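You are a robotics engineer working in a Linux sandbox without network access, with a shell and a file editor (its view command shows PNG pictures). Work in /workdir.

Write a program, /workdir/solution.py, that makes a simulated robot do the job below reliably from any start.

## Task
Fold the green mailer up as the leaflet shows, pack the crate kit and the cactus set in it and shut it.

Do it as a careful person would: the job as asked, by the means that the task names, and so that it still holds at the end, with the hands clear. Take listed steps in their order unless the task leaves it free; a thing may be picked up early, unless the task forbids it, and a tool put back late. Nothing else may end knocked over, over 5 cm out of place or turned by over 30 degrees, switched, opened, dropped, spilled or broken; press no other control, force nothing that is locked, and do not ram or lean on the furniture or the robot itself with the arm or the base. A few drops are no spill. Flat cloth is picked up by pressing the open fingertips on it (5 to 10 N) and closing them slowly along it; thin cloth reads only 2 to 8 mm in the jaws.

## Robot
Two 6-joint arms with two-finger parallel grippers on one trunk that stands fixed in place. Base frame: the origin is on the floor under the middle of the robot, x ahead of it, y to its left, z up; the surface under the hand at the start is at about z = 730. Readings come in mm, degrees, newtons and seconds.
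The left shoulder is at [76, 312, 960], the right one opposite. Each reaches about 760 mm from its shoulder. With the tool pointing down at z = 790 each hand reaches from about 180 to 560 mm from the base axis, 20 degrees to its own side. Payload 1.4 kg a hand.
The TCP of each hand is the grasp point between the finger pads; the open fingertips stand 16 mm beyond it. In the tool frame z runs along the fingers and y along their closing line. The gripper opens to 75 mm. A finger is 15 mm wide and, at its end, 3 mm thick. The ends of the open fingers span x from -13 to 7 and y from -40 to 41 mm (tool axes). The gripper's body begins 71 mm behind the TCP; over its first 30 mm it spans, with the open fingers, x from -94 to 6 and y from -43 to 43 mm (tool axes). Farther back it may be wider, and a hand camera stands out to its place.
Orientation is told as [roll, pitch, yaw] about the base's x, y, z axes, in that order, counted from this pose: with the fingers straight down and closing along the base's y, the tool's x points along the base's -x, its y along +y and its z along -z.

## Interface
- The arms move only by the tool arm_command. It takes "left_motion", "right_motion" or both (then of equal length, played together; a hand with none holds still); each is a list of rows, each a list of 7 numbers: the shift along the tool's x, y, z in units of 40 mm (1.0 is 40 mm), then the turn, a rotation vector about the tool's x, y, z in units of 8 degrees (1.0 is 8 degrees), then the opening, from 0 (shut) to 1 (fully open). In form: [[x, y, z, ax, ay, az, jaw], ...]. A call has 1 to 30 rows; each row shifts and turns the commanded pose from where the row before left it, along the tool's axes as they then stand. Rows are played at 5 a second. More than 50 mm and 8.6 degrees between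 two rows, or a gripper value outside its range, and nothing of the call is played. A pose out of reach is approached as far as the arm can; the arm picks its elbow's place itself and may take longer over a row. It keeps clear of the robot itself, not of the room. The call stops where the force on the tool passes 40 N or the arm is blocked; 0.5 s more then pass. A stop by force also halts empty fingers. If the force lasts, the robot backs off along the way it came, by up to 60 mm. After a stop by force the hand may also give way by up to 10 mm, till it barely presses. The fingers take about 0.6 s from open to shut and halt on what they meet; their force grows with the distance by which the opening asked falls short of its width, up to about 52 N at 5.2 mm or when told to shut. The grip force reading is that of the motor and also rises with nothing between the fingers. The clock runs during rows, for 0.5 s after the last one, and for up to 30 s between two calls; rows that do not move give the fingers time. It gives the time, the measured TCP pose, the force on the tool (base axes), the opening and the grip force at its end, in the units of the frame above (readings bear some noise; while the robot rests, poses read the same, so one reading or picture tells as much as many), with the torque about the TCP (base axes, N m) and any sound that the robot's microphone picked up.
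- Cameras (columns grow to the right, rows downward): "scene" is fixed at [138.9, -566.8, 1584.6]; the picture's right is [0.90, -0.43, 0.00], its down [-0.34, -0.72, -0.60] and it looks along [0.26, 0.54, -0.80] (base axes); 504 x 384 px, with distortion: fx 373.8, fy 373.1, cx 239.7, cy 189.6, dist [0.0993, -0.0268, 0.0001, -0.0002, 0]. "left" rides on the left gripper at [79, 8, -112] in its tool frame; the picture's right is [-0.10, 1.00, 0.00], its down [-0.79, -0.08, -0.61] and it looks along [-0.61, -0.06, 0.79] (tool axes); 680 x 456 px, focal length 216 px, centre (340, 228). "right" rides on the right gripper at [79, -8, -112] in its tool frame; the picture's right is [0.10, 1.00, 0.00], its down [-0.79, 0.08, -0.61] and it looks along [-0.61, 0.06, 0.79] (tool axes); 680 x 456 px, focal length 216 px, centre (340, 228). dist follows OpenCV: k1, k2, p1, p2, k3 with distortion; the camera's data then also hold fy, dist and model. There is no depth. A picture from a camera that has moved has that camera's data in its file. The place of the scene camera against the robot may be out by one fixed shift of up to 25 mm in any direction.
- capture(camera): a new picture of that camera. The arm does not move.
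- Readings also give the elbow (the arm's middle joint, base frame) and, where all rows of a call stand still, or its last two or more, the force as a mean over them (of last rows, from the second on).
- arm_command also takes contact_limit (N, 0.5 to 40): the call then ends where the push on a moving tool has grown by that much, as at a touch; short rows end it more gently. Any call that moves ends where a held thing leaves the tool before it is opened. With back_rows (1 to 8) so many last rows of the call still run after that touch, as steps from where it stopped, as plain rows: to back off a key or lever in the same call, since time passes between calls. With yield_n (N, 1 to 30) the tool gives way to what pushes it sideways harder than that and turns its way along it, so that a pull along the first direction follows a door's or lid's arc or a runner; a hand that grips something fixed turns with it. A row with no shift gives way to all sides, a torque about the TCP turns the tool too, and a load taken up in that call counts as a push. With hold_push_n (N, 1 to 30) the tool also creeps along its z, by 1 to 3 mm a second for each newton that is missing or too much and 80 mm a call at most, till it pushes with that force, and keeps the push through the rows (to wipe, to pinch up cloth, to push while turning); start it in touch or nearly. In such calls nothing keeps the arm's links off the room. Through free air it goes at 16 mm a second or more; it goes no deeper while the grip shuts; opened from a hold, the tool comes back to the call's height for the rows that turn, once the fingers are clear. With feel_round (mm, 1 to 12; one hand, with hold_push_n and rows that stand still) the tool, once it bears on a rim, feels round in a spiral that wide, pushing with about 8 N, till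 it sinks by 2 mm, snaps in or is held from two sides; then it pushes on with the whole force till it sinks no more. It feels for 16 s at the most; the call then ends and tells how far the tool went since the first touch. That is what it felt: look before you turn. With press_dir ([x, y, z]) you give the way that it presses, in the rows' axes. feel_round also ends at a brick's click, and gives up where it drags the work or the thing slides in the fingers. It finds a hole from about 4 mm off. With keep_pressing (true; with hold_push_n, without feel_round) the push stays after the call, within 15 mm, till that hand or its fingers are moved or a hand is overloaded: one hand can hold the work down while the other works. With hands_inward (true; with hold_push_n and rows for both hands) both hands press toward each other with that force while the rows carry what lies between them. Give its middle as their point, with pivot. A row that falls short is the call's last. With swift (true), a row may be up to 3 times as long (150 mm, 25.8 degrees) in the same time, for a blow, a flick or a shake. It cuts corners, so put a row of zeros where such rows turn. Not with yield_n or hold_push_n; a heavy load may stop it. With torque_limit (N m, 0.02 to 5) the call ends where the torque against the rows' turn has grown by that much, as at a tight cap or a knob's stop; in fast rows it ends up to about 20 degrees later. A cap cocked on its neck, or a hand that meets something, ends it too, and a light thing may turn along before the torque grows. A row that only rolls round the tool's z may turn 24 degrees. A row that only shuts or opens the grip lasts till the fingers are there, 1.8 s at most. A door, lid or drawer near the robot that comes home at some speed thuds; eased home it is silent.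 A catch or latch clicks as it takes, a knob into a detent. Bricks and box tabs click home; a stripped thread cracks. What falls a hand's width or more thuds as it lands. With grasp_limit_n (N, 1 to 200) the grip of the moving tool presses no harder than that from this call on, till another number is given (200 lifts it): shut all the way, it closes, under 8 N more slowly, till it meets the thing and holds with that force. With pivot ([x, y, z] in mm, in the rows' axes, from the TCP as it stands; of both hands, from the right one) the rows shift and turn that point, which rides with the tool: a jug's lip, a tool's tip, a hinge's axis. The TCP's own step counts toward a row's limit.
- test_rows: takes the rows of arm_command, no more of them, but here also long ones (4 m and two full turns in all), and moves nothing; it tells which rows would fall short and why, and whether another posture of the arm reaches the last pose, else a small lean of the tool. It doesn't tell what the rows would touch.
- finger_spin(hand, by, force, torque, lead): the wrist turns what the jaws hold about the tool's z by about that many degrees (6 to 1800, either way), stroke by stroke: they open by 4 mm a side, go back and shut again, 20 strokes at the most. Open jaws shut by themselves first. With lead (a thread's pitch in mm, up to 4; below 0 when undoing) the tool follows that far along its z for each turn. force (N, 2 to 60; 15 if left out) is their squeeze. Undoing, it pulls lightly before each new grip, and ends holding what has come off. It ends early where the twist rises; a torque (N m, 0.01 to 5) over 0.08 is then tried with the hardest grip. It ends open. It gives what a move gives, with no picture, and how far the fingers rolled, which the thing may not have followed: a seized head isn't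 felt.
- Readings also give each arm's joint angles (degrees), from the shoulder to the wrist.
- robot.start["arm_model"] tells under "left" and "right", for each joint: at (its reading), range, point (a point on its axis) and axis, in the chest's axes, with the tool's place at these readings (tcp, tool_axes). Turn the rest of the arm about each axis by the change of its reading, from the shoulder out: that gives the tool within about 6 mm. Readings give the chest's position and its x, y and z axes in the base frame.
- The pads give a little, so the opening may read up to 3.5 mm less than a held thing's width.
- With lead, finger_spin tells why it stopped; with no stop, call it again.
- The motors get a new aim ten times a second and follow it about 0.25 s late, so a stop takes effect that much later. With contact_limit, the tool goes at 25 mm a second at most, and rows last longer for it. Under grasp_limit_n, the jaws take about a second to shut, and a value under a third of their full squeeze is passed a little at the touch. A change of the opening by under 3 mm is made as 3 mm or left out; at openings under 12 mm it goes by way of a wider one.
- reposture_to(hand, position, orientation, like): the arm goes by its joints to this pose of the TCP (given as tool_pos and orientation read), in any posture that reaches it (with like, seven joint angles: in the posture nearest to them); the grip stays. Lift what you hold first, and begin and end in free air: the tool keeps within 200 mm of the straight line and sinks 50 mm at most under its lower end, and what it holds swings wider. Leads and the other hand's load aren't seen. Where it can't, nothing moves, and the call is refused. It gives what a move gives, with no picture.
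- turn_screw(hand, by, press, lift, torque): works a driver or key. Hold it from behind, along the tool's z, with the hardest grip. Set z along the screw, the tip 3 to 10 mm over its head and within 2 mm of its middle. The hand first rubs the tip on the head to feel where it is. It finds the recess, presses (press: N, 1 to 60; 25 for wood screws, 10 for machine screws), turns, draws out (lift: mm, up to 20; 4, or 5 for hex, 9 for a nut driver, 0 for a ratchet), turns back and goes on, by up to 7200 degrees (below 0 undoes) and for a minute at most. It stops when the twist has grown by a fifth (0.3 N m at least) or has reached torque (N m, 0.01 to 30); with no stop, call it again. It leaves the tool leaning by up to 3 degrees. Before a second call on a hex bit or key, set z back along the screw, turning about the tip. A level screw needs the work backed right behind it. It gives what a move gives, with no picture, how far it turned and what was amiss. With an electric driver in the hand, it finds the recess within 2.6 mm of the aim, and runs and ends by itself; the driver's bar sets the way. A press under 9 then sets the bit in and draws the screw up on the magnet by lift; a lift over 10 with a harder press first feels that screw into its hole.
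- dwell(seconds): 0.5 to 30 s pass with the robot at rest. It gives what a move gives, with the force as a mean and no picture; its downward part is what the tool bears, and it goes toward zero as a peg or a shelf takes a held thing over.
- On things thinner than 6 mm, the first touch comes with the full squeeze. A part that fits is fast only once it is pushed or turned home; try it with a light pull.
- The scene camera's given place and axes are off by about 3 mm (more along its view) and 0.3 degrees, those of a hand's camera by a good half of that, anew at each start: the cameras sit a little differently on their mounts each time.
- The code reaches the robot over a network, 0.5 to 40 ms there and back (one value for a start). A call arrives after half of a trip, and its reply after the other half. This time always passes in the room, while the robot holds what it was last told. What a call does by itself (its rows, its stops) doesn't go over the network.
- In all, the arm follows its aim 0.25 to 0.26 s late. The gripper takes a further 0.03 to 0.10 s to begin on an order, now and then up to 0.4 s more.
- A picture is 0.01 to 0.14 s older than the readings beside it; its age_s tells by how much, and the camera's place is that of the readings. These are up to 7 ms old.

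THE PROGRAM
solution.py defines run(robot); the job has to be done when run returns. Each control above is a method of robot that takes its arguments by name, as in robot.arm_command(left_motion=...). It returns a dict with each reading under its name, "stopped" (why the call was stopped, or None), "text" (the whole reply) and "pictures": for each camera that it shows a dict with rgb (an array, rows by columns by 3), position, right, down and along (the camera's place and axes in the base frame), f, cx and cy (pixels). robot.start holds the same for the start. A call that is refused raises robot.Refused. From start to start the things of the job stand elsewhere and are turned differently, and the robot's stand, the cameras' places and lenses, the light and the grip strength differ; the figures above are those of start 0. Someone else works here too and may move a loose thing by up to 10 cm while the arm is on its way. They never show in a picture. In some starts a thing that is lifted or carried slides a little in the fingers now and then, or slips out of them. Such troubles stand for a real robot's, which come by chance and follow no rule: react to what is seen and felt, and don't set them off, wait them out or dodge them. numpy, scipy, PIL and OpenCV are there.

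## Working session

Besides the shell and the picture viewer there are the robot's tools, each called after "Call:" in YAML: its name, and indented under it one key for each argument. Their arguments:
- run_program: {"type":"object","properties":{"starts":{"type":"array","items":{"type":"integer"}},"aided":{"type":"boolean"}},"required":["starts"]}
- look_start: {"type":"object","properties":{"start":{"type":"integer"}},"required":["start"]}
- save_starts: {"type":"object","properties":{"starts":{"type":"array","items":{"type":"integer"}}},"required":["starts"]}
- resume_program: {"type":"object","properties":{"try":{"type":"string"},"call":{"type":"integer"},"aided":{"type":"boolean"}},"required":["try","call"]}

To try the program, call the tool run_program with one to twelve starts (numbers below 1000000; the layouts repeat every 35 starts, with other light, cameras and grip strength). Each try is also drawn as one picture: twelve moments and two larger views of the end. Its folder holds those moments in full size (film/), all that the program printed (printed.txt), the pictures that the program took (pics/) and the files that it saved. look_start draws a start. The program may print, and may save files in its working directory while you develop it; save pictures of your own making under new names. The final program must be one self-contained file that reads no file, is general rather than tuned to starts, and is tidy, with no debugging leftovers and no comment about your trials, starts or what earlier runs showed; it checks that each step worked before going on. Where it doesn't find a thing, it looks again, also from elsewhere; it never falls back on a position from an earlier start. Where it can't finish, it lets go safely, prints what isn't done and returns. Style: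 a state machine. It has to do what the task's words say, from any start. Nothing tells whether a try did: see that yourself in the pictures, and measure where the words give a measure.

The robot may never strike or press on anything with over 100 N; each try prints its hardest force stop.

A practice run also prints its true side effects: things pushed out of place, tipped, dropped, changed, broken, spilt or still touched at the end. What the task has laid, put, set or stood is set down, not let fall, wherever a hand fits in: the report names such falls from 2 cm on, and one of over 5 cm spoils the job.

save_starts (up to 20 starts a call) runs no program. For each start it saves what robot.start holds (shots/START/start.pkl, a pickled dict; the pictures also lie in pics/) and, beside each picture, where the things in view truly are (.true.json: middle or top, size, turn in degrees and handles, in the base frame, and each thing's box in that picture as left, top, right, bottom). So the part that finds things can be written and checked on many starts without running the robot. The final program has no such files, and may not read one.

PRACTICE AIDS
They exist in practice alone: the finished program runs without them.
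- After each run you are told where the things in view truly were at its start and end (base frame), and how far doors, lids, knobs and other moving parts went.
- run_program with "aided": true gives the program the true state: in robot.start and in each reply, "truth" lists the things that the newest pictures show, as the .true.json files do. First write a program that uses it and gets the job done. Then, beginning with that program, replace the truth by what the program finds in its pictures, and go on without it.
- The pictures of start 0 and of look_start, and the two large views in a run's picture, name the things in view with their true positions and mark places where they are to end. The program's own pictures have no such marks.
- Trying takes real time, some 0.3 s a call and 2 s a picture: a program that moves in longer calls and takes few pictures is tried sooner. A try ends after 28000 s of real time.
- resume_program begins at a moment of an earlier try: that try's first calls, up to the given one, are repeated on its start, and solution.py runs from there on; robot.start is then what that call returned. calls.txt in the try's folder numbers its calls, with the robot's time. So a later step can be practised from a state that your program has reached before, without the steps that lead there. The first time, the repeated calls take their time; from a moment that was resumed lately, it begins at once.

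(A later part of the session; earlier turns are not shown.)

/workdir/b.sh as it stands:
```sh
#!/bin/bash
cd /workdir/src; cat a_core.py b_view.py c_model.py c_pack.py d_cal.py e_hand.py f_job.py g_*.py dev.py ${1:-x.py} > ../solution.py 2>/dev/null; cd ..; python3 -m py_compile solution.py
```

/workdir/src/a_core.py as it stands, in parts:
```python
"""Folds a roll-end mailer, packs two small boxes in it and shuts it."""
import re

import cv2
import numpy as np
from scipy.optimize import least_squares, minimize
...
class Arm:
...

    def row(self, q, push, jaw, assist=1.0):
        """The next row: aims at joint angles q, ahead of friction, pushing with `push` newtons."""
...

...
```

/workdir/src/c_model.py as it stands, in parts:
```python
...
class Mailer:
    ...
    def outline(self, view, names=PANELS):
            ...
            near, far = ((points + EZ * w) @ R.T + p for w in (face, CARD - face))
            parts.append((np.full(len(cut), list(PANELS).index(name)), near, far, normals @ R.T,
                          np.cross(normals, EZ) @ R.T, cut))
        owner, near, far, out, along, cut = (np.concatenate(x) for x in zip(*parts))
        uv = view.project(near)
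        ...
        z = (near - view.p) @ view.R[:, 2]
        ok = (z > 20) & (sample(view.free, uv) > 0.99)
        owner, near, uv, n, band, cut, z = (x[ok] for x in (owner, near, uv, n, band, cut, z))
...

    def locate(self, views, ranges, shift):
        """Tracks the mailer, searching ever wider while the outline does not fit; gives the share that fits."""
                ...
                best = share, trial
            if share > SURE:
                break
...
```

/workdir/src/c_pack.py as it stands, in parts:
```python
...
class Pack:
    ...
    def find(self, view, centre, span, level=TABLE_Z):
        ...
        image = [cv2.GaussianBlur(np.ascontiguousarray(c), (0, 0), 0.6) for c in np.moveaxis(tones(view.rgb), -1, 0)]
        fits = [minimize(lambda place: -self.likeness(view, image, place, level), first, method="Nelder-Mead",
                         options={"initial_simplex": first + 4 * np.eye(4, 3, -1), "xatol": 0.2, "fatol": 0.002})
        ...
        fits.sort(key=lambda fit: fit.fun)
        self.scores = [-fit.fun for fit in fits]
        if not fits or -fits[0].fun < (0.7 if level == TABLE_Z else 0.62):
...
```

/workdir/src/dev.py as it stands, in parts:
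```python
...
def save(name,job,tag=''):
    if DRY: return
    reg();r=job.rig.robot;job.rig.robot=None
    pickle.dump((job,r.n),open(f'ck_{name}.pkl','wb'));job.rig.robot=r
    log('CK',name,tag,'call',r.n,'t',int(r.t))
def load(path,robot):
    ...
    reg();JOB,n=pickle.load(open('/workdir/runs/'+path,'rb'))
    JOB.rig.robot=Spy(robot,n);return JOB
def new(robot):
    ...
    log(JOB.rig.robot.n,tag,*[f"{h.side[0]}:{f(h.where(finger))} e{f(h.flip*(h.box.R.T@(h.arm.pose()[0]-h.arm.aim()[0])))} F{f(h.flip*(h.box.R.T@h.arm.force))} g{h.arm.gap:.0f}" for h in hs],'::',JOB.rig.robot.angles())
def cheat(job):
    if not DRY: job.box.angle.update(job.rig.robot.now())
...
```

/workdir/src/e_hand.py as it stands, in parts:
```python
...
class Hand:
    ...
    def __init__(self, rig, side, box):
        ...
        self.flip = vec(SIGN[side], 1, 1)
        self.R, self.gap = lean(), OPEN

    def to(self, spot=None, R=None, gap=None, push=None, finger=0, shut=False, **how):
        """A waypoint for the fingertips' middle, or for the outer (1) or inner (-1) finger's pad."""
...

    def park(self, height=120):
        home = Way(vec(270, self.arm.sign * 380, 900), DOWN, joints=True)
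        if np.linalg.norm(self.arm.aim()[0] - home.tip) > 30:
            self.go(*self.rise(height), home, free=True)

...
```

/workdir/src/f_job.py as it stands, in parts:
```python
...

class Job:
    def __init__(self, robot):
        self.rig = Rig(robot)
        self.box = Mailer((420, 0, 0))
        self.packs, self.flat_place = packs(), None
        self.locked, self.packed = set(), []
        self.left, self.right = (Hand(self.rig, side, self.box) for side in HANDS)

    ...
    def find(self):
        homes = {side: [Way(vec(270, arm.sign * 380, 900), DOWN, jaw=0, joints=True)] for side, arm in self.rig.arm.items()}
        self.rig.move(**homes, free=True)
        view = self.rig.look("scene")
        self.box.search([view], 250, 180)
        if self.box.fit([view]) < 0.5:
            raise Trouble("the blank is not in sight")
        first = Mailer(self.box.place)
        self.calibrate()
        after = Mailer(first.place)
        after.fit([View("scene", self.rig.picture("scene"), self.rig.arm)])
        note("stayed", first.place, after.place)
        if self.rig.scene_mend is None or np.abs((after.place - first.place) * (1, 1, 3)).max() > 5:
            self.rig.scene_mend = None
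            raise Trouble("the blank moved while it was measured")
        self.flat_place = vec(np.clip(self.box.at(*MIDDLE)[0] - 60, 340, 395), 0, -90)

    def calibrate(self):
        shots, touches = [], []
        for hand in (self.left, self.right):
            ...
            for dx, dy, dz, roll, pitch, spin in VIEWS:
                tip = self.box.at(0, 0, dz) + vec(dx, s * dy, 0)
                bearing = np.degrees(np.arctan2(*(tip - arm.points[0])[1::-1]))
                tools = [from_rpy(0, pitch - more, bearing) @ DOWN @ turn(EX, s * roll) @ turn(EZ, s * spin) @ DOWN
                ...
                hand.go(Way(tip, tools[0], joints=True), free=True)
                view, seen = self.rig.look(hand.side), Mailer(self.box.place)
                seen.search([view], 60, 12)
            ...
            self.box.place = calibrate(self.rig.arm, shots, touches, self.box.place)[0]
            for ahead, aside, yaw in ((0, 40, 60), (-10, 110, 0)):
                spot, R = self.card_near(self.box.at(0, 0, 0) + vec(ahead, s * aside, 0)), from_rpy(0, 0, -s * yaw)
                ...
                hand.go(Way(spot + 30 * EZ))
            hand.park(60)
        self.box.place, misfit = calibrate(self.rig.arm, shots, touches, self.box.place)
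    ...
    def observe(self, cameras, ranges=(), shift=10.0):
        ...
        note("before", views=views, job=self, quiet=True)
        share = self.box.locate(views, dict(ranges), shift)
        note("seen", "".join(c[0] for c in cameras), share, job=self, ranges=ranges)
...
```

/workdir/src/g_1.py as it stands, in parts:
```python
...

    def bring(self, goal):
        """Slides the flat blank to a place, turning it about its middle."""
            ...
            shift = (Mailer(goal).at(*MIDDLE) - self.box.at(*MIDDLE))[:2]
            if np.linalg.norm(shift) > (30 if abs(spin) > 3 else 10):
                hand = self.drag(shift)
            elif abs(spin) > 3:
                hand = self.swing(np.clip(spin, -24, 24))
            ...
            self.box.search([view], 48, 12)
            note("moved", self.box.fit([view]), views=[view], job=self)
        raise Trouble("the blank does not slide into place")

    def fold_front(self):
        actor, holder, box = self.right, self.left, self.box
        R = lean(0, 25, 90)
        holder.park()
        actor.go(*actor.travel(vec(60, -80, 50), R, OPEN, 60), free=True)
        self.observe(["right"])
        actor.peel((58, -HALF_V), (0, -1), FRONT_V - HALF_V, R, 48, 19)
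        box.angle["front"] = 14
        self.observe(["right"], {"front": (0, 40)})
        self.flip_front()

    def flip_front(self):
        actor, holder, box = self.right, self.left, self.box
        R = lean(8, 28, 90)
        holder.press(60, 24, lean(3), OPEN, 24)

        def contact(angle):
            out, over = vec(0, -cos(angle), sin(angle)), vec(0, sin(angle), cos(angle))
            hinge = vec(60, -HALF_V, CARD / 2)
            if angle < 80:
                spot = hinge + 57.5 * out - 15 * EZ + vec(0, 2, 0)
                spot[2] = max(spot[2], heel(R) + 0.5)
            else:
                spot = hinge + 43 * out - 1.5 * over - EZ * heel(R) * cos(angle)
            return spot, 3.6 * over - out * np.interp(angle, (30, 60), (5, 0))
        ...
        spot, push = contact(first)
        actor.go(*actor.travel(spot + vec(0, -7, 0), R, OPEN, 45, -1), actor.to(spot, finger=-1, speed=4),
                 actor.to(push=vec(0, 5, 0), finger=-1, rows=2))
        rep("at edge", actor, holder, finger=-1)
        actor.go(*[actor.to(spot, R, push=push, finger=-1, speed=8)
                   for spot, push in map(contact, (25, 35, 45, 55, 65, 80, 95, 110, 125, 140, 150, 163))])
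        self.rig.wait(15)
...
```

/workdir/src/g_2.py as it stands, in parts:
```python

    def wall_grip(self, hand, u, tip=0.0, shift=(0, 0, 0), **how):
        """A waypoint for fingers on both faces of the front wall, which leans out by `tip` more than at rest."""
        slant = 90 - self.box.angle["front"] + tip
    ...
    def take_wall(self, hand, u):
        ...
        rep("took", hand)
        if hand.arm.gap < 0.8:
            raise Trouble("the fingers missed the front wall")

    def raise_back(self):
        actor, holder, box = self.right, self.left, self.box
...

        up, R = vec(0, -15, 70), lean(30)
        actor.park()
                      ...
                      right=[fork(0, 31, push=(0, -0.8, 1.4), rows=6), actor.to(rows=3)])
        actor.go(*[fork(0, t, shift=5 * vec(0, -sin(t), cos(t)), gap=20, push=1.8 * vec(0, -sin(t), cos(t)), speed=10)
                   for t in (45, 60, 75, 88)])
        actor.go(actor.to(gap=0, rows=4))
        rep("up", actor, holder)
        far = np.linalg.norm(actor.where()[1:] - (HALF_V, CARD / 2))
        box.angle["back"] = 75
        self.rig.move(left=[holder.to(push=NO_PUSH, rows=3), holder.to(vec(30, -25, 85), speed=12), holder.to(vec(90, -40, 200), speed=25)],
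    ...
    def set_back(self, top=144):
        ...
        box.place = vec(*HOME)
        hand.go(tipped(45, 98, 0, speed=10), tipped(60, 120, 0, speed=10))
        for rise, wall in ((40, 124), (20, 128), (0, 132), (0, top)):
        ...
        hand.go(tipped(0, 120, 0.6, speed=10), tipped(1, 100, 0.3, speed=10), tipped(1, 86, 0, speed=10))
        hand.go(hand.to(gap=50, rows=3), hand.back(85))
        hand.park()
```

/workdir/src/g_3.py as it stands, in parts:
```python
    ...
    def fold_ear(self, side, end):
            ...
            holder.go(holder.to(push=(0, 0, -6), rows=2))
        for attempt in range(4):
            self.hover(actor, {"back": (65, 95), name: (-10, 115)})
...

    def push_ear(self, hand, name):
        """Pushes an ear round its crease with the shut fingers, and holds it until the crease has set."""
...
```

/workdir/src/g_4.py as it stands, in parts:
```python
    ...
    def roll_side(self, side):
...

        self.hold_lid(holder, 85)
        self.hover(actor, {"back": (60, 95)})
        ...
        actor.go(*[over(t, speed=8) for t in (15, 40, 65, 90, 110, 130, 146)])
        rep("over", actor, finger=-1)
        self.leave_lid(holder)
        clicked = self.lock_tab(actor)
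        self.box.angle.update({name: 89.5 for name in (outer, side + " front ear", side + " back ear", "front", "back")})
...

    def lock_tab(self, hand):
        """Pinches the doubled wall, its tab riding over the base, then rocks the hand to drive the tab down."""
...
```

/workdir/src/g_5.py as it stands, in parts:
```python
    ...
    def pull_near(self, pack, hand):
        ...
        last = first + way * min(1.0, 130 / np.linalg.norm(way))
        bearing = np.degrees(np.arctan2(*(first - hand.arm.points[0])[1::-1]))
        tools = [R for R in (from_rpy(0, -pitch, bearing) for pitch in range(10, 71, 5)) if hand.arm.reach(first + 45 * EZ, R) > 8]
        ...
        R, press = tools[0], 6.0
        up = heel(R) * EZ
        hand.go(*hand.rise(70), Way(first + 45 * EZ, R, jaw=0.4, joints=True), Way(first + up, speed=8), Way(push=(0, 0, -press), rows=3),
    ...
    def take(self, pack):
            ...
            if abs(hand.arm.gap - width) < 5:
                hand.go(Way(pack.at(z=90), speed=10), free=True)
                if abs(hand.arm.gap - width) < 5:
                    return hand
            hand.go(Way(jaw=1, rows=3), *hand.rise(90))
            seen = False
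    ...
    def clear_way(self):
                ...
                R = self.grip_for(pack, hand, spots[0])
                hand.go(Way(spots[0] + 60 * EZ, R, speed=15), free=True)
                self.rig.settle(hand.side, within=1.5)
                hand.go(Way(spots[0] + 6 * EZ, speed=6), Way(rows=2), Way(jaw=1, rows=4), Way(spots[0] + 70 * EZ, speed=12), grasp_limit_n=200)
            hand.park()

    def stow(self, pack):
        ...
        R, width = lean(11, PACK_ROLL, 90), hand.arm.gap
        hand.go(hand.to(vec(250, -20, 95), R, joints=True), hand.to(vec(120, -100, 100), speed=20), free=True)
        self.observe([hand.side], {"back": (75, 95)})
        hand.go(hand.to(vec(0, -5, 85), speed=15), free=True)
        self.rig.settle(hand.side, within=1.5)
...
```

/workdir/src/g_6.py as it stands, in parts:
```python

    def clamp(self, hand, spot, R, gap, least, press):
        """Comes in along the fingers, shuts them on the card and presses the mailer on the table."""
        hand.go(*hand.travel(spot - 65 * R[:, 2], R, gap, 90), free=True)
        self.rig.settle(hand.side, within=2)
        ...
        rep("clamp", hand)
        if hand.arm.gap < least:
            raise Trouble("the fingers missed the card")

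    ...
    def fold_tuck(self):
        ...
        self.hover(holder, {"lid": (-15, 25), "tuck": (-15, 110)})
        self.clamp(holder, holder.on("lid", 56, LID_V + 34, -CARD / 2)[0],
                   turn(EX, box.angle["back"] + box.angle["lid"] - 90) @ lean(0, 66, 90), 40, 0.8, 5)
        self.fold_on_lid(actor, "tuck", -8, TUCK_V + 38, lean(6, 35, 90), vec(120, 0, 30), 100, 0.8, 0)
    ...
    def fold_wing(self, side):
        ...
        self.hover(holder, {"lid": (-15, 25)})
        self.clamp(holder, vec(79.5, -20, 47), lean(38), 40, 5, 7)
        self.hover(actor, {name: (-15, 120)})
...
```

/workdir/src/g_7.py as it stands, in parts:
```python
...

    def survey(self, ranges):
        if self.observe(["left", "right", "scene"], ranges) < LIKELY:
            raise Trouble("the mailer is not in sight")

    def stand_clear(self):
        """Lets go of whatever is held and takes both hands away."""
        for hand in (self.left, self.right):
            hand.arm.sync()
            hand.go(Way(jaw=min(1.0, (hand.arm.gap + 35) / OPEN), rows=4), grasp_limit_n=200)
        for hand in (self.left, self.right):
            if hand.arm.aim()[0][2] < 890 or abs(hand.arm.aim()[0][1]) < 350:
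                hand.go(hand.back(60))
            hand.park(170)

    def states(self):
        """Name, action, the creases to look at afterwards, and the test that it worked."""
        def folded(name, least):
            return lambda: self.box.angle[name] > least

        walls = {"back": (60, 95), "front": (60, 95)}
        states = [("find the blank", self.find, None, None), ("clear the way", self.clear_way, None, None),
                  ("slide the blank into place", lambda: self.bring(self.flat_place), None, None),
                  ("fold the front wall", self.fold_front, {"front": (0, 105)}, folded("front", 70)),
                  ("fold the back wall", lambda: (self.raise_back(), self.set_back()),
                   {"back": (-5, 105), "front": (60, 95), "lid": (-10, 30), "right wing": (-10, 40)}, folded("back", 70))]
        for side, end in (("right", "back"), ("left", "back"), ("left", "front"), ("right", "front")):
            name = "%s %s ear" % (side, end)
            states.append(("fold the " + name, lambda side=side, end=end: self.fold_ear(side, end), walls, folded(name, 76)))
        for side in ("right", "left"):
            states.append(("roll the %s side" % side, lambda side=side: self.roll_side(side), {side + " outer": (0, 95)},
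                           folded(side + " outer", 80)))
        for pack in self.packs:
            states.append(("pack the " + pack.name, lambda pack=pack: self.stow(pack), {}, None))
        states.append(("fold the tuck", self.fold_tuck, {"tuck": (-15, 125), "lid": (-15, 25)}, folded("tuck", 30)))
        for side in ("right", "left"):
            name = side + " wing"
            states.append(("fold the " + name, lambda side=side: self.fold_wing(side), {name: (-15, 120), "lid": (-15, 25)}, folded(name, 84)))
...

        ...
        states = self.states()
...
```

View /workdir/tmp/a.png

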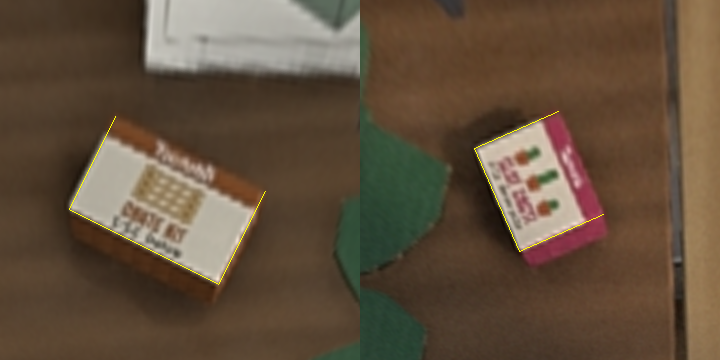

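```bash
cd /workdir && cat > ed.py <<'E'
def sub(f,a,b,n=1):
    s=open('/workdir/src/'+f).read();assert a in s,(f,a);open('/workdir/src/'+f,'w').write(s.replace(a,b) if n==0 else s.replace(a,b,n))
def cut(f,a,z,b):
    """replace from a up to (not including) z"""
    s=open('/workdir/src/'+f).read();i=s.index(a);k=s.index(z,i) if z else len(s);open('/workdir/src/'+f,'w').write(s[:i]+b+s[k:])
E
python3 - <<'E'
from ed import *
cut('c_pack.py','        fits = [minimize(','        self.scores','''
        def refine(first):
            return minimize(lambda place: -self.likeness(view, image, place, level), first, method="Nelder-Mead",
                            options={"initial_simplex": first + 4 * np.eye(4, 3, -1), "xatol": 0.2, "fatol": 0.002})

        fits = [refine(first) for first in self.candidates(view, image, centre, span, level)]
        # a coloured side face can pass for the label's strip, so each fit is also tried half a turn round
        fits += [refine(fit.x + turn(EZ, fit.x[2]) @ vec(0, -9, 180)) for fit in fits if -fit.fun > 0.5]
        fits.sort(key=lambda fit: fit.fun)
''')
# edge-on panels do not count
sub('c_model.py','''            parts.append((np.full(len(cut), list(PANELS).index(name)), near, far, normals @ R.T,
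                          np.cross(normals, EZ) @ R.T, cut))
        owner, near, far, out, along, cut = (np.concatenate(x) for x in zip(*parts))''','''            facing = np.abs((view.p - near) @ R[:, 2]) > 0.12 * np.linalg.norm(view.p - near, axis=1)
            parts.append((np.full(len(cut), list(PANELS).index(name)), near, far, normals @ R.T,
                          np.cross(normals, EZ) @ R.T, cut, facing))
        owner, near, far, out, along, cut, facing = (np.concatenate(x) for x in zip(*parts))''')
sub('c_model.py','ok = (z > 20) & (sample','ok = facing & (z > 20) & (sample')
sub('c_model.py','def locate(self, views, ranges, shift):','def locate(self, views, ranges, shift, enough):')
sub('c_model.py','if share > SURE:','if share > enough:')
sub('f_job.py','dict(ranges), shift)','dict(ranges), shift, SURE if len(views) > 1 else LIKELY + 0.05)')
# calibration
sub('f_job.py','tip = self.box.at(0, 0, dz) + vec(dx, s * dy, 0)','tip = np.maximum(self.box.at(0, 0, dz), (350, -999, 0)) + vec(dx, s * dy, 0)')
cut('f_job.py','                bearing = np.degrees(np.arctan2(*(tip - arm','                view, seen =','''                R = arm.reaching(tip, pitch, turn(EX, s * roll) @ turn(EZ, s * spin))
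                if R is None:
                    continue
                hand.go(Way(tip, R, joints=True), free=True)
''')
cut('f_job.py','            for ahead, aside, yaw in','            hand.park(60)','''            for ahead, aside, spin in ((0, 40, -25), (-10, 110, 30)):
                spot = self.card_near(np.maximum(self.box.at(0, 0, 0), (350, -999, 0)) + vec(ahead, s * aside, 0))
                R = arm.reaching(spot + 30 * EZ, 0, turn(EZ, s * spin))
                if R is None:
                    continue
                hand.go(Way(spot + 30 * EZ, R, joints=True), Way(spot - 10 * EZ, speed=8))
                touches.append((hand.side, arm.q.copy(), arm.way.copy(), TABLE_Z + CARD + heel(R) - 0.25 * arm.force[2]))
                hand.go(Way(spot + 30 * EZ))
''')
sub('a_core.py','''    def row(self, q, push''','''    def reaching(self, tip, pitch=0.0, twist=np.eye(3)):
        """Tool axes that point away from the shoulder, pitched no farther than it takes to get there; or None."""
        bearing = np.degrees(np.arctan2(*(tip - self.points[0])[1::-1]))
        tools = (turn(EZ, bearing) @ turn(EY, pitch - more) @ twist @ DOWN for more in range(0, 65, 5))
        return next((R for R in tools if self.reach(tip, R) > 8), None)

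    def row(self, q, push''')
cut('g_5.py','        bearing = np.degrees(np.arctan2(*(first','        up = heel','''        R, press = hand.arm.reaching(first + 45 * EZ, -10), 6.0
        if R is None:
            raise Trouble("the %s lies out of reach" % pack.name)
''')
cut('f_job.py','        view = self.rig.look("scene")\n        self.box.search([view], 250','        first = Mailer','''        self.rig.scene_mend = None
        view = self.rig.look("scene")
        self.box.search([view], 250, 180)
        if self.box.fit([view]) < LIKELY:
            self.look_around()
''')
sub('f_job.py','''        after = Mailer(first.place)
        after.fit([View("scene", self.rig.picture("scene"), self.rig.arm)])
''','''        after, view = Mailer(first.place), View("scene", self.rig.picture("scene"), self.rig.arm)
        after.search([view], 120, 30)
        after.fit([view])
''')
sub('f_job.py','''        if self.rig.scene_mend is None or np.abs((after.place - first.place) * (1, 1, 3)).max() > 5:
            self.rig.scene_mend = None
''','''        if np.abs((after.place - first.place) * (1, 1, 3)).max() > 10:
''')
sub('f_job.py','''    def calibrate(self):''','''    def look_around(self):
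        """Searches the whole table for the mailer with the hands' cameras."""
        for hand in (self.left, self.right):
            hand.go(*hand.rise(170), Way(vec(400, 170 * hand.arm.sign, 930), from_rpy(0, -10, 0), joints=True), free=True)
            view, seen = self.rig.look(hand.side), Mailer((420, 0, 0), self.box.angle)
            hand.park()
            seen.search([view], 250, 180)
            if seen.fit([view]) > LIKELY:
                self.box.place = seen.place
                return
        raise Trouble("the mailer is not in sight")

    def calibrate(self):''')
sub('f_job.py','''        self.locked, self.packed = set(), []''','''        self.locked, self.packed = set(), []
        self.set_down = None  # while something is held aloft: the hand, and the waypoints that put it down''')
# front wall
cut('g_1.py','    def fold_front','        def contact','''    def fold_front(self):
        if self.box.angle["front"] < 20:
            self.bring(self.flat_place, 2)
        if self.box.angle["front"] < 11:
            self.peel_front()
        self.flip_front()

    def peel_front(self):
        actor, R = self.right, lean(0, 25, 90)
        self.left.park()
        actor.go(*actor.travel(vec(60, -80, 50), R, OPEN, 60), free=True)
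        self.observe(["right"])
        actor.peel((58, -HALF_V), (0, -1), FRONT_V - HALF_V, R, 48, 19)
        self.box.angle["front"] = 14
        self.observe(["right"], {"front": (0, 40)})
        if self.box.angle["front"] < 9:
            raise Trouble("the front wall does not lift")

    def flip_front(self):
        actor, holder, box = self.right, self.left, self.box
        R = lean(8, 28, 90)
        holder.press(60, 24, lean(3), OPEN, 24, 75)

''')
sub('g_1.py','R, OPEN, 45, -1), actor.to(spot, finger=-1, speed=4)','R, OPEN, 45 + 0.5 * first, -1), actor.to(spot, finger=-1, speed=4)')
sub('g_1.py','''        actor.go(*[actor.to(spot, R, push=push, finger=-1, speed=8)
                   for spot, push in map(contact, (25, 35, 45, 55, 65, 80, 95, 110, 125, 140, 150, 163))])''','''        angles = [t for t in (25, 35, 45, 55, 65, 80, 95, 110, 125, 140, 150, 166) if t > first]
        actor.go(*[actor.to(spot, R, push=push, finger=-1, speed=8) for spot, push in map(contact, angles)])''')
sub('g_1.py','def bring(self, goal):','def bring(self, goal, slack=1):')
sub('g_1.py','(30 if abs(spin) > 3 else 10):','(30 if abs(spin) > 3 * slack else 12 * slack):')
sub('g_1.py','elif abs(spin) > 3:','elif abs(spin) > 3 * slack:')
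sub('g_1.py','''            note("moved", self.box.fit([view]), views=[view], job=self)
''','''            share = self.box.fit([view])
            note("moved", share, views=[view], job=self)
            if share < SURE:
                raise Trouble("the blank is not where it was slid to")
''')
# back wall
cut('g_2.py','        up, R = vec(0, -15, 70)','        actor.go(*[fork(0, t, shift','''        up, R, first = vec(0, -15, 70), lean(30), box.angle["back"] + box.angle["lid"] / 2
        actor.park()
        if first < 28:
            self.take_wall(holder, 25)
            box.place = self.flat_place.copy()
            self.set_down = holder, [self.wall_grip(holder, 25, speed=10)]
            holder.go(self.wall_grip(holder, 25, 0, (0, 0, 15), speed=8), self.wall_grip(holder, 25, 29, up, speed=10))
            actor.go(*actor.rise(110), fork(0, first, 175, up + vec(0, -20, 14), gap=OPEN, joints=True), fork(0, first, 72, up, speed=15))
            actor.go(actor.to(gap=0, rows=4), grasp_limit_n=200)
            self.check_grip(actor, "lid")
            self.rig.move(left=[self.wall_grip(holder, 25, 17, rows=8)], right=[fork(16, 16 + first, rows=8)])
            self.set_down = actor, [fork(0, 22, speed=10)]
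            holder.go(holder.to(gap=36, rows=3), self.wall_grip(holder, 40, 17, (0, -10, 45), speed=12),
                      holder.to(vec(20, -25, 80), R, OPEN, speed=15), holder.to(vec(20, -3, 24), speed=12))
            self.rig.move(left=[holder.to(vec(20, -3, CARD + heel(R)), rows=6), holder.to(push=bear(R, 18), rows=3)],
                          right=[fork(0, 31, push=(0, -0.8, 1.4), rows=6), actor.to(rows=3)])
            self.set_down = None
        else:
            holder.press(20, -3, R, OPEN, 18, 85)
            actor.go(*actor.rise(110), fork(0, first, 175, (0, 0, 14), gap=OPEN, joints=True), fork(0, first, speed=15))
''')
sub('g_2.py','for t in (45, 60, 75, 88)])','for t in (45, 60, 75, 88) if t > min(first, 80)])')
sub('g_2.py','''        rep("up", actor, holder)
''','''        rep("up", actor, holder)
        self.check_grip(actor, "lid")
''')
sub('g_2.py','''        if hand.arm.gap < 0.8:
            raise Trouble("the fingers missed the front wall")
''','''        self.check_grip(hand, "front wall")
''')
sub('g_2.py','''        if hand.arm.gap < 0.8:
            raise Trouble("the fingers missed the lid")
''','''        self.check_grip(hand, "lid")
''')
sub('g_3.py','''        if hand.arm.gap < 0.8:
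            raise Trouble("the fingers missed the lid")
''','''        self.check_grip(hand, "lid")
''')
sub('g_2.py','''
    def wall_grip''','''
    @staticmethod
    def check_grip(hand, name, least=0.8, most=6.0):
        if not least < hand.arm.gap < most:
            raise Trouble("the fingers missed the " + name)

    def wall_grip''')
sub('g_6.py','''        if hand.arm.gap < least:
            raise Trouble("the fingers missed the card")''','''        self.check_grip(hand, name, *thick)''')
sub('g_6.py','def clamp(self, hand, spot, R, gap, least, press):','def clamp(self, hand, name, spot, R, thick, press):')
sub('g_6.py','spot - 65 * R[:, 2], R, gap, 90)','spot - 65 * R[:, 2], R, 40, 90)')
sub('g_6.py','self.clamp(holder, holder.on(','self.clamp(holder, "lid", holder.on(')
sub('g_6.py','lean(0, 66, 90), 40, 0.8, 5)','lean(0, 66, 90), (0.8, 6), 5)')
sub('g_6.py','self.clamp(holder, vec(79.5, -20, 47), lean(38), 40, 5, 7)','self.clamp(holder, "side wall", vec(79.5, -20, 47), lean(38), (5, 14), 7)')
sub('g_2.py','''        hand.go(tipped(45, 98, 0, speed=10), tipped(60''','''        self.set_down = hand, [tipped(1, 86, 0, speed=10)]
        hand.go(tipped(45, 98, 0, speed=10), tipped(60''')
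sub('g_2.py','''        hand.go(hand.to(gap=50, rows=3), hand.back(85))''','''        self.set_down = None
        hand.go(hand.to(gap=50, rows=3), hand.back(85))''')
# ears
cut('g_3.py','        for attempt in range(4)','    def push_ear','''        self.hover(actor, {"back": (65, 95), "lid": (-15, 25)})
        self.push_ear(actor, name)
        actor.park()
        (self.leave_lid if end == "back" else self.let_go)(holder)

''')
# sides
cut('g_4.py','        self.hold_lid(holder, 85)','        rep("over"','''        first = dict(self.box.angle)
        self.hold_lid(holder, 85)
        self.hover(actor, {"back": (60, 95), "lid": (-15, 25)})
        if first[outer] < 22:
            actor.go(under(0, 150, (0, 0, 50), speed=20), free=True)
            self.set_down = holder, [self.lid_grip(holder, 85, speed=8)]
            holder.go(self.lid_grip(holder, 86, 54, 3, push=NO_PUSH, speed=8))
            self.rig.settle(holder.side, within=2)
            actor.go(under(0, 145, (0, 0, 20), speed=12), under(0, 108, (0, 0, 18), speed=10), under(0, 108, (0, 0, 46), speed=8))
            self.rig.move(**{side: [under(30, rows=8)], holder.side: [self.lid_grip(holder, 82, 8, rows=8)]})
            self.rig.settle(holder.side, within=2)
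            self.set_down = None
        holder.go(self.lid_grip(holder, 84 if self.locked else 77, push=(0, 0, -4), rows=4))
        if first[top] + first[inner] < 45:
            if first[outer] >= 22:
                actor.go(under(first[outer] - 12, 150, speed=15), under(first[outer] - 12, speed=10))
            actor.go(*[under(t, speed=12) for t in (45, 60, 75, 88) if t > min(first[outer], 80)])
            self.box.angle.update({outer: 80, top: first[top] + 7, inner: first[inner] + 7, "back": 80})
            angles = (15, 40, 65, 90, 110, 130, 146)
        else:
            actor.go(*[actor.to(vec(u, -3, w), lean(28, 45), OPEN, finger=1, speed=12) for u, w in ((165, 40), (135, 26), (92, 40))])
            self.box.angle.update({outer: 80, "back": 80})
            angles = (90, 110, 130, 146)
        rep("up", actor, holder)
        self.observe([side], {outer: (0, 95), "back": (65, 95)}, 6)
        if self.box.angle[outer] < 60:
            raise Trouble("the %s wall did not rise" % side)
        holder.go(self.lid_grip(holder, 87, push=(0, -1.5, -4), speed=4))
        actor.go(*[over(t, speed=8) for t in angles])
        self.box.angle.update({outer: 60, top: 45, inner: 40})
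''')
cut('g_4.py','        clicked = self.lock_tab(actor)','    def lock_tab','''        if not self.lock_tab(actor):
            raise Trouble("the %s tab is not in its slot" % side)
        self.box.angle.update({name: 89.5 for name in (outer, side + " front ear", side + " back ear", "front", "back")})
        self.box.angle.update({top: 84, inner: 96})
        self.locked.add(side)
        actor.park()

''')
# packs
sub('g_5.py','''                hand.go(Way(pack.at(z=90), speed=10), free=True)
                if abs(hand.arm.gap - width) < 5:
                    return hand
''','''                self.set_down = hand, [Way(pack.at(z=90), R, joints=True), Way(pack.at(z=7), speed=8)]
                hand.go(Way(pack.at(z=90), speed=10), free=True, carrying=True)
                return hand
''')
sub('g_5.py','hand.go(Way(spots[0] + 60 * EZ, R, speed=15), free=True)','hand.go(Way(spots[0] + 60 * EZ, R, speed=15), free=True, carrying=True)')
sub('g_5.py','''speed=12), grasp_limit_n=200)
            hand.park()''','''speed=12), grasp_limit_n=200)
                self.set_down = None
            hand.park()''')
sub('g_5.py','''hand.to(vec(120, -100, 100), speed=20), free=True)
        self.observe([hand.side], {"back": (75, 95)})
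        hand.go(hand.to(vec(0, -5, 85), speed=15), free=True)''','''hand.to(vec(120, -100, 100), speed=20), free=True, carrying=True)
        if self.observe([hand.side], {"lid": (-15, 25)}) < LIKELY:
            raise Trouble("the mailer is not in sight")
        if abs(hand.arm.gap - width) > 5:
            raise Trouble("the %s slipped from the fingers" % pack.name)
        self.set_down = None
        hand.go(hand.to(vec(0, -5, 85), speed=15), free=True, carrying=True)''')
cut('g_7.py','    def survey',None,'''    def survey(self, ranges):
        """With the hands away: finds the mailer and the creases named in `ranges`, from elsewhere if need be."""
        if self.observe(["left", "right", "scene"], ranges) < LIKELY:
            self.look_around()
            if self.observe(["left", "right", "scene"], ranges) < LIKELY:
                raise Trouble("the mailer is not in sight")

    def stand_clear(self):
        """Sets down and lets go of whatever is held, and takes both hands away."""
        def attempt(move):
            try:
                move()
            except self.mishaps:
                pass

        for hand in (self.left, self.right):
            hand.arm.sync()
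        if self.set_down:
            attempt(lambda: self.set_down[0].go(*self.set_down[1]))
            self.set_down = None
        busy = [hand for hand in (self.left, self.right) if not hand.parked()]
        for hand in busy:
            attempt(lambda: hand.go(Way(jaw=min(1.0, (hand.arm.gap + 32) / OPEN), rows=5), grasp_limit_n=200))
        for hand in busy:
            for _ in range(3):
                attempt(lambda: hand.go(hand.back(28)))
            attempt(lambda: hand.go(*hand.rise(130)))
            attempt(lambda: hand.park(0))

    def states(self):
        def folded(name, least):
            return lambda: self.box.angle[name] > least

        walls, lid = {"back": (60, 95), "front": (60, 95)}, {"lid": (-15, 25)}
        states = [State("find the blank", self.find), State("clear the way", self.clear_way),
                  State("slide the blank into place", lambda: self.bring(self.flat_place), {}),
                  State("fold the front wall", self.fold_front, {"front": (0, 105)}, folded("front", 72), 7),
                  State("fold the back wall", self.fold_back, {"back": (-5, 105), "front": (50, 95), "lid": (-10, 30)}, folded("back", 70))]
        for side, end in (("right", "back"), ("left", "back"), ("left", "front"), ("right", "front")):
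            name = "%s %s ear" % (side, end)
            states.append(State("fold the " + name, partial(self.fold_ear, side, end), {**walls, name: (-10, 115)}, folded(name, 76)))
        for side in ("right", "left"):
            ranges = {side + " outer": (0, 95), side + " top": (0, 95), side + " inner": (0, 100)}
            states.append(State("roll the %s side" % side, partial(self.roll_side, side), ranges, lambda side=side: side in self.locked))
        for pack in self.packs:
            states.append(State("pack the " + pack.name, partial(self.stow, pack), {}, lambda pack=pack: pack in self.packed, 5))
        states.append(State("fold the tuck", self.fold_tuck, {"tuck": (-15, 125), **lid}, folded("tuck", 30)))
        for side in ("right", "left"):
            name = side + " wing"
            states.append(State("fold the " + name, partial(self.fold_wing, side), {name: (-15, 120), **lid}, folded(name, 84)))
        return states + [State("shut the lid", self.shut_lid, {"lid": (0, 94), "tuck": (20, 125)}, folded("lid", 82))]

    def pass_through(self, state):
        """Acts, looks, and acts again until the state's work is seen to be done; gives what went wrong, or None."""
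        trouble, lost = None, False
        for attempt in range(state.tries):
            try:
                if lost:
                    self.survey(state.ranges)
                    if state.worked and state.worked():
                        return None
                if self.box.angle["back"] > 70:
                    self.recentre()
                state.action()
                if state.worked is None:
                    return None
                self.survey({k: span for k, span in state.ranges.items() if k.split()[0] not in self.locked or "wing" in k})
                if state.worked():
                    return None
                trouble, lost = "the card does not stay folded", False
            except self.mishaps as mishap:
                trouble, lost = str(mishap), state.ranges is not None
                mishap_note(mishap)
                self.stand_clear()
            save("r%d" % self.rig.robot.n, self, "RETRY " + trouble)
        return trouble

    def work(self, first=0, last=99):
        states = self.states()
        for number, state in list(enumerate(states))[first:last]:
            save("s%d" % number, self, state.name)
            trouble = self.pass_through(state)
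            if trouble:
                print("Not done: %s (%s)." % ("; ".join(s.name for s in states[number:]), trouble))
                log("GAVE UP")
                return
        save("end", self, "END")
        print("The mailer is packed and shut.")
''')
sub('g_2.py','    def raise_back(self):','''    def fold_back(self):
        self.raise_back()
        self.set_back()

    def raise_back(self):''')
sub('f_job.py','''

class Job:''','''# A state of the job: what it does, the creases that it moves, the test that it worked, and how often it may be tried.
State = namedtuple("State", "name action ranges worked tries", defaults=(None, None, 4))


class Job:''')
sub('f_job.py','        self.rig = Rig(robot)\n','        self.rig = Rig(robot)\n        self.mishaps = (Trouble, robot.Refused)\n')
sub('a_core.py','import re\n','import re\nfrom collections import namedtuple\nfrom functools import partial\n')
sub('e_hand.py','''    def park(self, height=120):
        home = Way(vec(270, self.arm.sign * 380, 900), DOWN, joints=True)
        if np.linalg.norm(self.arm.aim()[0] - home.tip) > 30:
            self.go(*self.rise(height), home, free=True)''','''    def parked(self):
        return np.linalg.norm(self.arm.aim()[0] - self.rest) < 30

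    def park(self, height=120):
        if not self.parked():
            self.go(*self.rise(height), Way(self.rest, DOWN, joints=True), free=True)''')
sub('e_hand.py','        self.R, self.gap = lean(), OPEN\n','        self.R, self.gap = lean(), OPEN\n        self.rest = vec(270, self.arm.sign * 380, 900)\n')
sub('f_job.py','{side: [Way(vec(270, arm.sign * 380, 900), DOWN, jaw=0, joints=True)] for side, arm in self.rig.arm.items()}','{hand.side: [Way(hand.rest, DOWN, jaw=0, joints=True)] for hand in (self.left, self.right)}')
sub('dev.py','''    reg();r=job.rig.robot;job.rig.robot=None
    pickle.dump((job,r.n),open(f'ck_{name}.pkl','wb'));job.rig.robot=r''','''    reg();r=job.rig.robot;job.rig.robot=None;m=job.mishaps;job.mishaps=None
    pickle.dump((job,r.n),open(f'ck_{name}.pkl','wb'));job.rig.robot=r;job.mishaps=m''')
sub('dev.py',"JOB.rig.robot=Spy(robot,n);return JOB","JOB.rig.robot=Spy(robot,n);JOB.mishaps=(Trouble,robot.Refused);return JOB")
sub('dev.py',"def cheat(job):","""def mishap_note(e):
    import traceback
    if DRY: raise e
    log('MISHAP',str(e)[:150],[x.name for x in traceback.extract_tb(e.__traceback__)[1:] if x.name not in('go','move','send','plan')][-3:])
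def cheat(job):""")
sub('dev.py',"'t',int(r.t))","'t',int(r.t),time.strftime('%H:%M'),'cpu',int(time.process_time()))")
E
./b.sh; export OMP_NUM_THREADS=1 OPENBLAS_NUM_THREADS=1; sed -i 's/Job.observe=lambda \*a,\*\*k:1.0/Job.observe=lambda *a,**k:1.0;Job.check_grip=lambda *a:None;Job.bring=lambda *a:None/; s/b=j.box;out=\[\]/b=j.box;out=[];j.flat_place=vec(*p,-90)/' tmp/feas.py;  python3 tmp/feas.py "[(385,0),(402,0)]"; python3 - <<'E'
exec(open('/workdir/tmp/lib.py').read())
for n in (176,111,134,162,130,154):
    vs,m,t=ob(f'072_start35/ob_{n}.pkl');t0=time.time()
    r={'back':(60,95),'lid':(-15,25)} if len(vs)==1 else {'back':(60,95),'front':(60,95),'left back ear':(-10,115)}
    if n==176: r['left front ear']=(-10,115)
    s=m.locate(vs,r,10,.55);print(n,round(s,2),m.place,{k:(round(m.angle[k]),round(t[k])) for k in r},round(time.time()-t0,1))
vs,m,t=ob('072_start35/ob_044.pkl');p=packs()[0];print(p.find(vs[0],(530,170),240),p.place,np.round(p.scores,2).tolist())
E
```

```text
(385, 0) set:plank7
(402, 0) 
176 0.82 [398.1 -13.9 -92.1] {'back': (79, 79), 'lid': (6, 6), 'left front ear': (86, 88)} 0.5
111 0.69 [404.9  -9.5 -90.3] {'back': (93, 85), 'lid': (-1, 6)} 0.8
134 0.67 [401.3  -7.4 -90.1] {'back': (94, 86), 'lid': (-1, 6)} 4.2
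162 0.64 [400.5 -10.2 -89.1] {'back': (87, 80), 'lid': (-3, 6)} 0.4
130 0.93 [395.3  -7.7 -89.7] {'back': (81, 81), 'front': (75, 76), 'left back ear': (-1, -1)} 1.4
154 0.94 [394.6  -8.7 -90.2] {'back': (81, 81), 'front': (75, 76), 'left back ear': (101, 103)} 1.4
True [574.8 222.4 243.1] [0.82, 0.79, 0.73, 0.66, 0.62, 0.49, 0.43, 0.42]
```

```bash
cd /workdir && ls && wc -l src/*.py && cat b.sh t.sh l.sh && cat src/x.py && cat src/dev.py
```

```text
__pycache__
b.sh
build.sh
crop.py
d.sh
dry.py
ed.py
film.py
l.sh
old
pics
runs
shots
show.py
side.py
solution.py
src
start0
t.sh
tmp
  371 src/a_core.py
   90 src/b_view.py
  254 src/c_model.py
   91 src/c_pack.py
   48 src/d_cal.py
   83 src/dev.py
   37 src/dry_dev.py
  142 src/e_hand.py
  106 src/f_job.py
  106 src/g_1.py
   96 src/g_2.py
   62 src/g_3.py
   80 src/g_4.py
  117 src/g_5.py
  113 src/g_6.py
  103 src/g_7.py
    3 src/x.py
 1902 total
#!/bin/bash
cd /workdir/src; cat a_core.py b_view.py c_model.py c_pack.py d_cal.py e_hand.py f_job.py g_*.py dev.py ${1:-x.py} > ../solution.py 2>/dev/null; cd ..; python3 -m py_compile solution.py
#!/bin/bash
# t.sh FIRST [N]: tails of the logs from run FIRST on
cd /workdir; for d in runs/*; do n=$(basename $d | cut -d_ -f1); if [ $((10#$n)) -ge $1 ]; then echo "== $d"; grep "^CK" $d/log.txt | tail -1;  grep -v "^CK" $d/log.txt | tail -${2:-6} | cut -c1-${3:-200}; fi; done
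#!/bin/bash
cd /workdir; n=$(ls runs | tail -1 | cut -d_ -f1); for d in runs/${1:-$n}_*; do echo "== $d"; cat $d/log.txt; done
@guard
def run(robot):
    new(robot).work()


# ======================= dev helpers
import pickle, time, os, json
np.set_printoptions(precision=1,suppress=True,linewidth=200)
LOGF=None;DRY=False;JOB=None
def log(*a):
    global LOGF
    if DRY: return
    if LOGF is None: LOGF=open('log.txt','a')
    print(*[f'{x:.2f}' if isinstance(x,float) else x for x in a],file=LOGF,flush=True)
SHORT={'front wall':('F','front'),'back wall':('B','back'),'lid':('lid','lid'),'tuck flap':('tuck','tuck')}
for s_,c_ in(('left','L'),('right','R')):
    SHORT.update({s_+' '+a:(c_+b,s_+' '+c) for a,b,c in(('front ear','fe','front ear'),('back ear','be','back ear'),('outer wall','o','outer'),('wall top','t','top'),('inner wall','i','inner'),('lid wing','w','wing'))})
class Spy:
    def __init__(s,robot,n=0):
        s.robot=robot;s.n=n;s.start=robot.start;s.Refused=robot.Refused;s.truth={};s.told={};s.last='';s.fresh={};s.t=0;s.take(robot.start)
    def take(s,r):
        s.t=r.get('t',s.t)
        if r.get('truth'):
            s.fresh={t['name']:t for t in r['truth']};s.truth.update(s.fresh)
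    def __getattr__(s,k):
        f=getattr(s.robot,k)
        def g(**kw):
            old=s.fresh;r=f(**kw);s.n+=1;s.take(r)
            if k=='capture' and s.last=='capture': s.fresh={**old,**s.fresh}
            s.last=k
            if k=='arm_command':
                ex=[l[:150] for l in r['text'].split('\n') if not l.startswith(('left_','right_','chest','t:')) and 'joints allow' not in l]
                if ex: log('   #',s.n,ex)
            return r
        return g
    def now(s): return {v[1]:s.truth['green mailer '+k]['now'] for k,v in SHORT.items() if 'green mailer '+k in s.truth}
    def angles(s):
        o=' '.join(f"{v[0]}={s.fresh['green mailer '+k]['now']:.0f}" for k,v in SHORT.items() if 'green mailer '+k in s.fresh and abs(s.fresh['green mailer '+k]['now']-s.told.get(k,0))>1.5)
        s.told.update({k:s.fresh['green mailer '+k]['now'] for k,v in SHORT.items() if v[0]+'=' in o})
        m=s.fresh.get('green mailer')
        return o+(f" |{m['centre'][0]:.0f},{m['centre'][1]:.0f},{m['yaw']:.0f}"+(f" tilt {m['tilt']}" if m['tilt'] else '') if m else '')
def reg():
    import sys,types
    m=types.ModuleType('sol');m.__dict__.update(globals());sys.modules['sol']=m
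    for v in list(globals().values()):
        if isinstance(v,type) and v.__module__==__name__: v.__module__='sol'
def save(name,job,tag=''):
    if DRY: return
    reg();r=job.rig.robot;job.rig.robot=None;m=job.mishaps;job.mishaps=None
    pickle.dump((job,r.n),open(f'ck_{name}.pkl','wb'));job.rig.robot=r;job.mishaps=m
    log('CK',name,tag,'call',r.n,'t',int(r.t),time.strftime('%H:%M'),'cpu',int(time.process_time()))
def load(path,robot):
    global JOB
    reg();JOB,n=pickle.load(open('/workdir/runs/'+path,'rb'))
    JOB.rig.robot=Spy(robot,n);JOB.mishaps=(Trouble,robot.Refused);return JOB
def new(robot):
    global JOB
    JOB=Job(Spy(robot));return JOB
def note(*a,views=None,job=None,quiet=False,ranges=()):
    if DRY: return
    spy=JOB.rig.robot;t=spy.now()
    if views:
        b=JOB.box;reg()
        pickle.dump(([{k:x for k,x in v.__dict__.items() if k not in('green','mix','arm')} for v in views],b.place,b.angle,t),open(f'ob_{spy.n:03d}.pkl','wb'))
    if quiet: return
    if job:
        b=job.box;fr=[v for k,v in SHORT.items() if 'green mailer '+k in spy.fresh]
        log(spy.n,*a,b.place,' '.join(f'{v[0]}~{b.angle[v[1]]:.0f}' for v in SHORT.values() if v[1] in ranges or v in fr and abs(b.angle[v[1]]-t[v[1]])>4),'::',spy.angles())
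    else: log(spy.n,*a)
def rep(tag,*hs,finger=0):
    if DRY: return
    f=lambda x:'('+','.join(f'{v:.0f}' for v in x)+')'
    log(JOB.rig.robot.n,tag,*[f"{h.side[0]}:{f(h.where(finger))} e{f(h.flip*(h.box.R.T@(h.arm.pose()[0]-h.arm.aim()[0])))} F{f(h.flip*(h.box.R.T@h.arm.force))} g{h.arm.gap:.0f}" for h in hs],'::',JOB.rig.robot.angles())
def mishap_note(e):
    import traceback
    if DRY: raise e
    log('MISHAP',str(e)[:150],[x.name for x in traceback.extract_tb(e.__traceback__)[1:] if x.name not in('go','move','send','plan')][-3:])
def cheat(job):
    if not DRY: job.box.angle.update(job.rig.robot.now())
def guard(f):
    def run(robot):
        try: f(robot)
        except Exception as e:
            if DRY: raise
            import traceback;log('EXC',repr(e)[:200],[f'{x.name}:{x.line[:50]}' for x in traceback.extract_tb(e.__traceback__)[1:] if x.name not in('go','move','send')][-3:])
    return run
```

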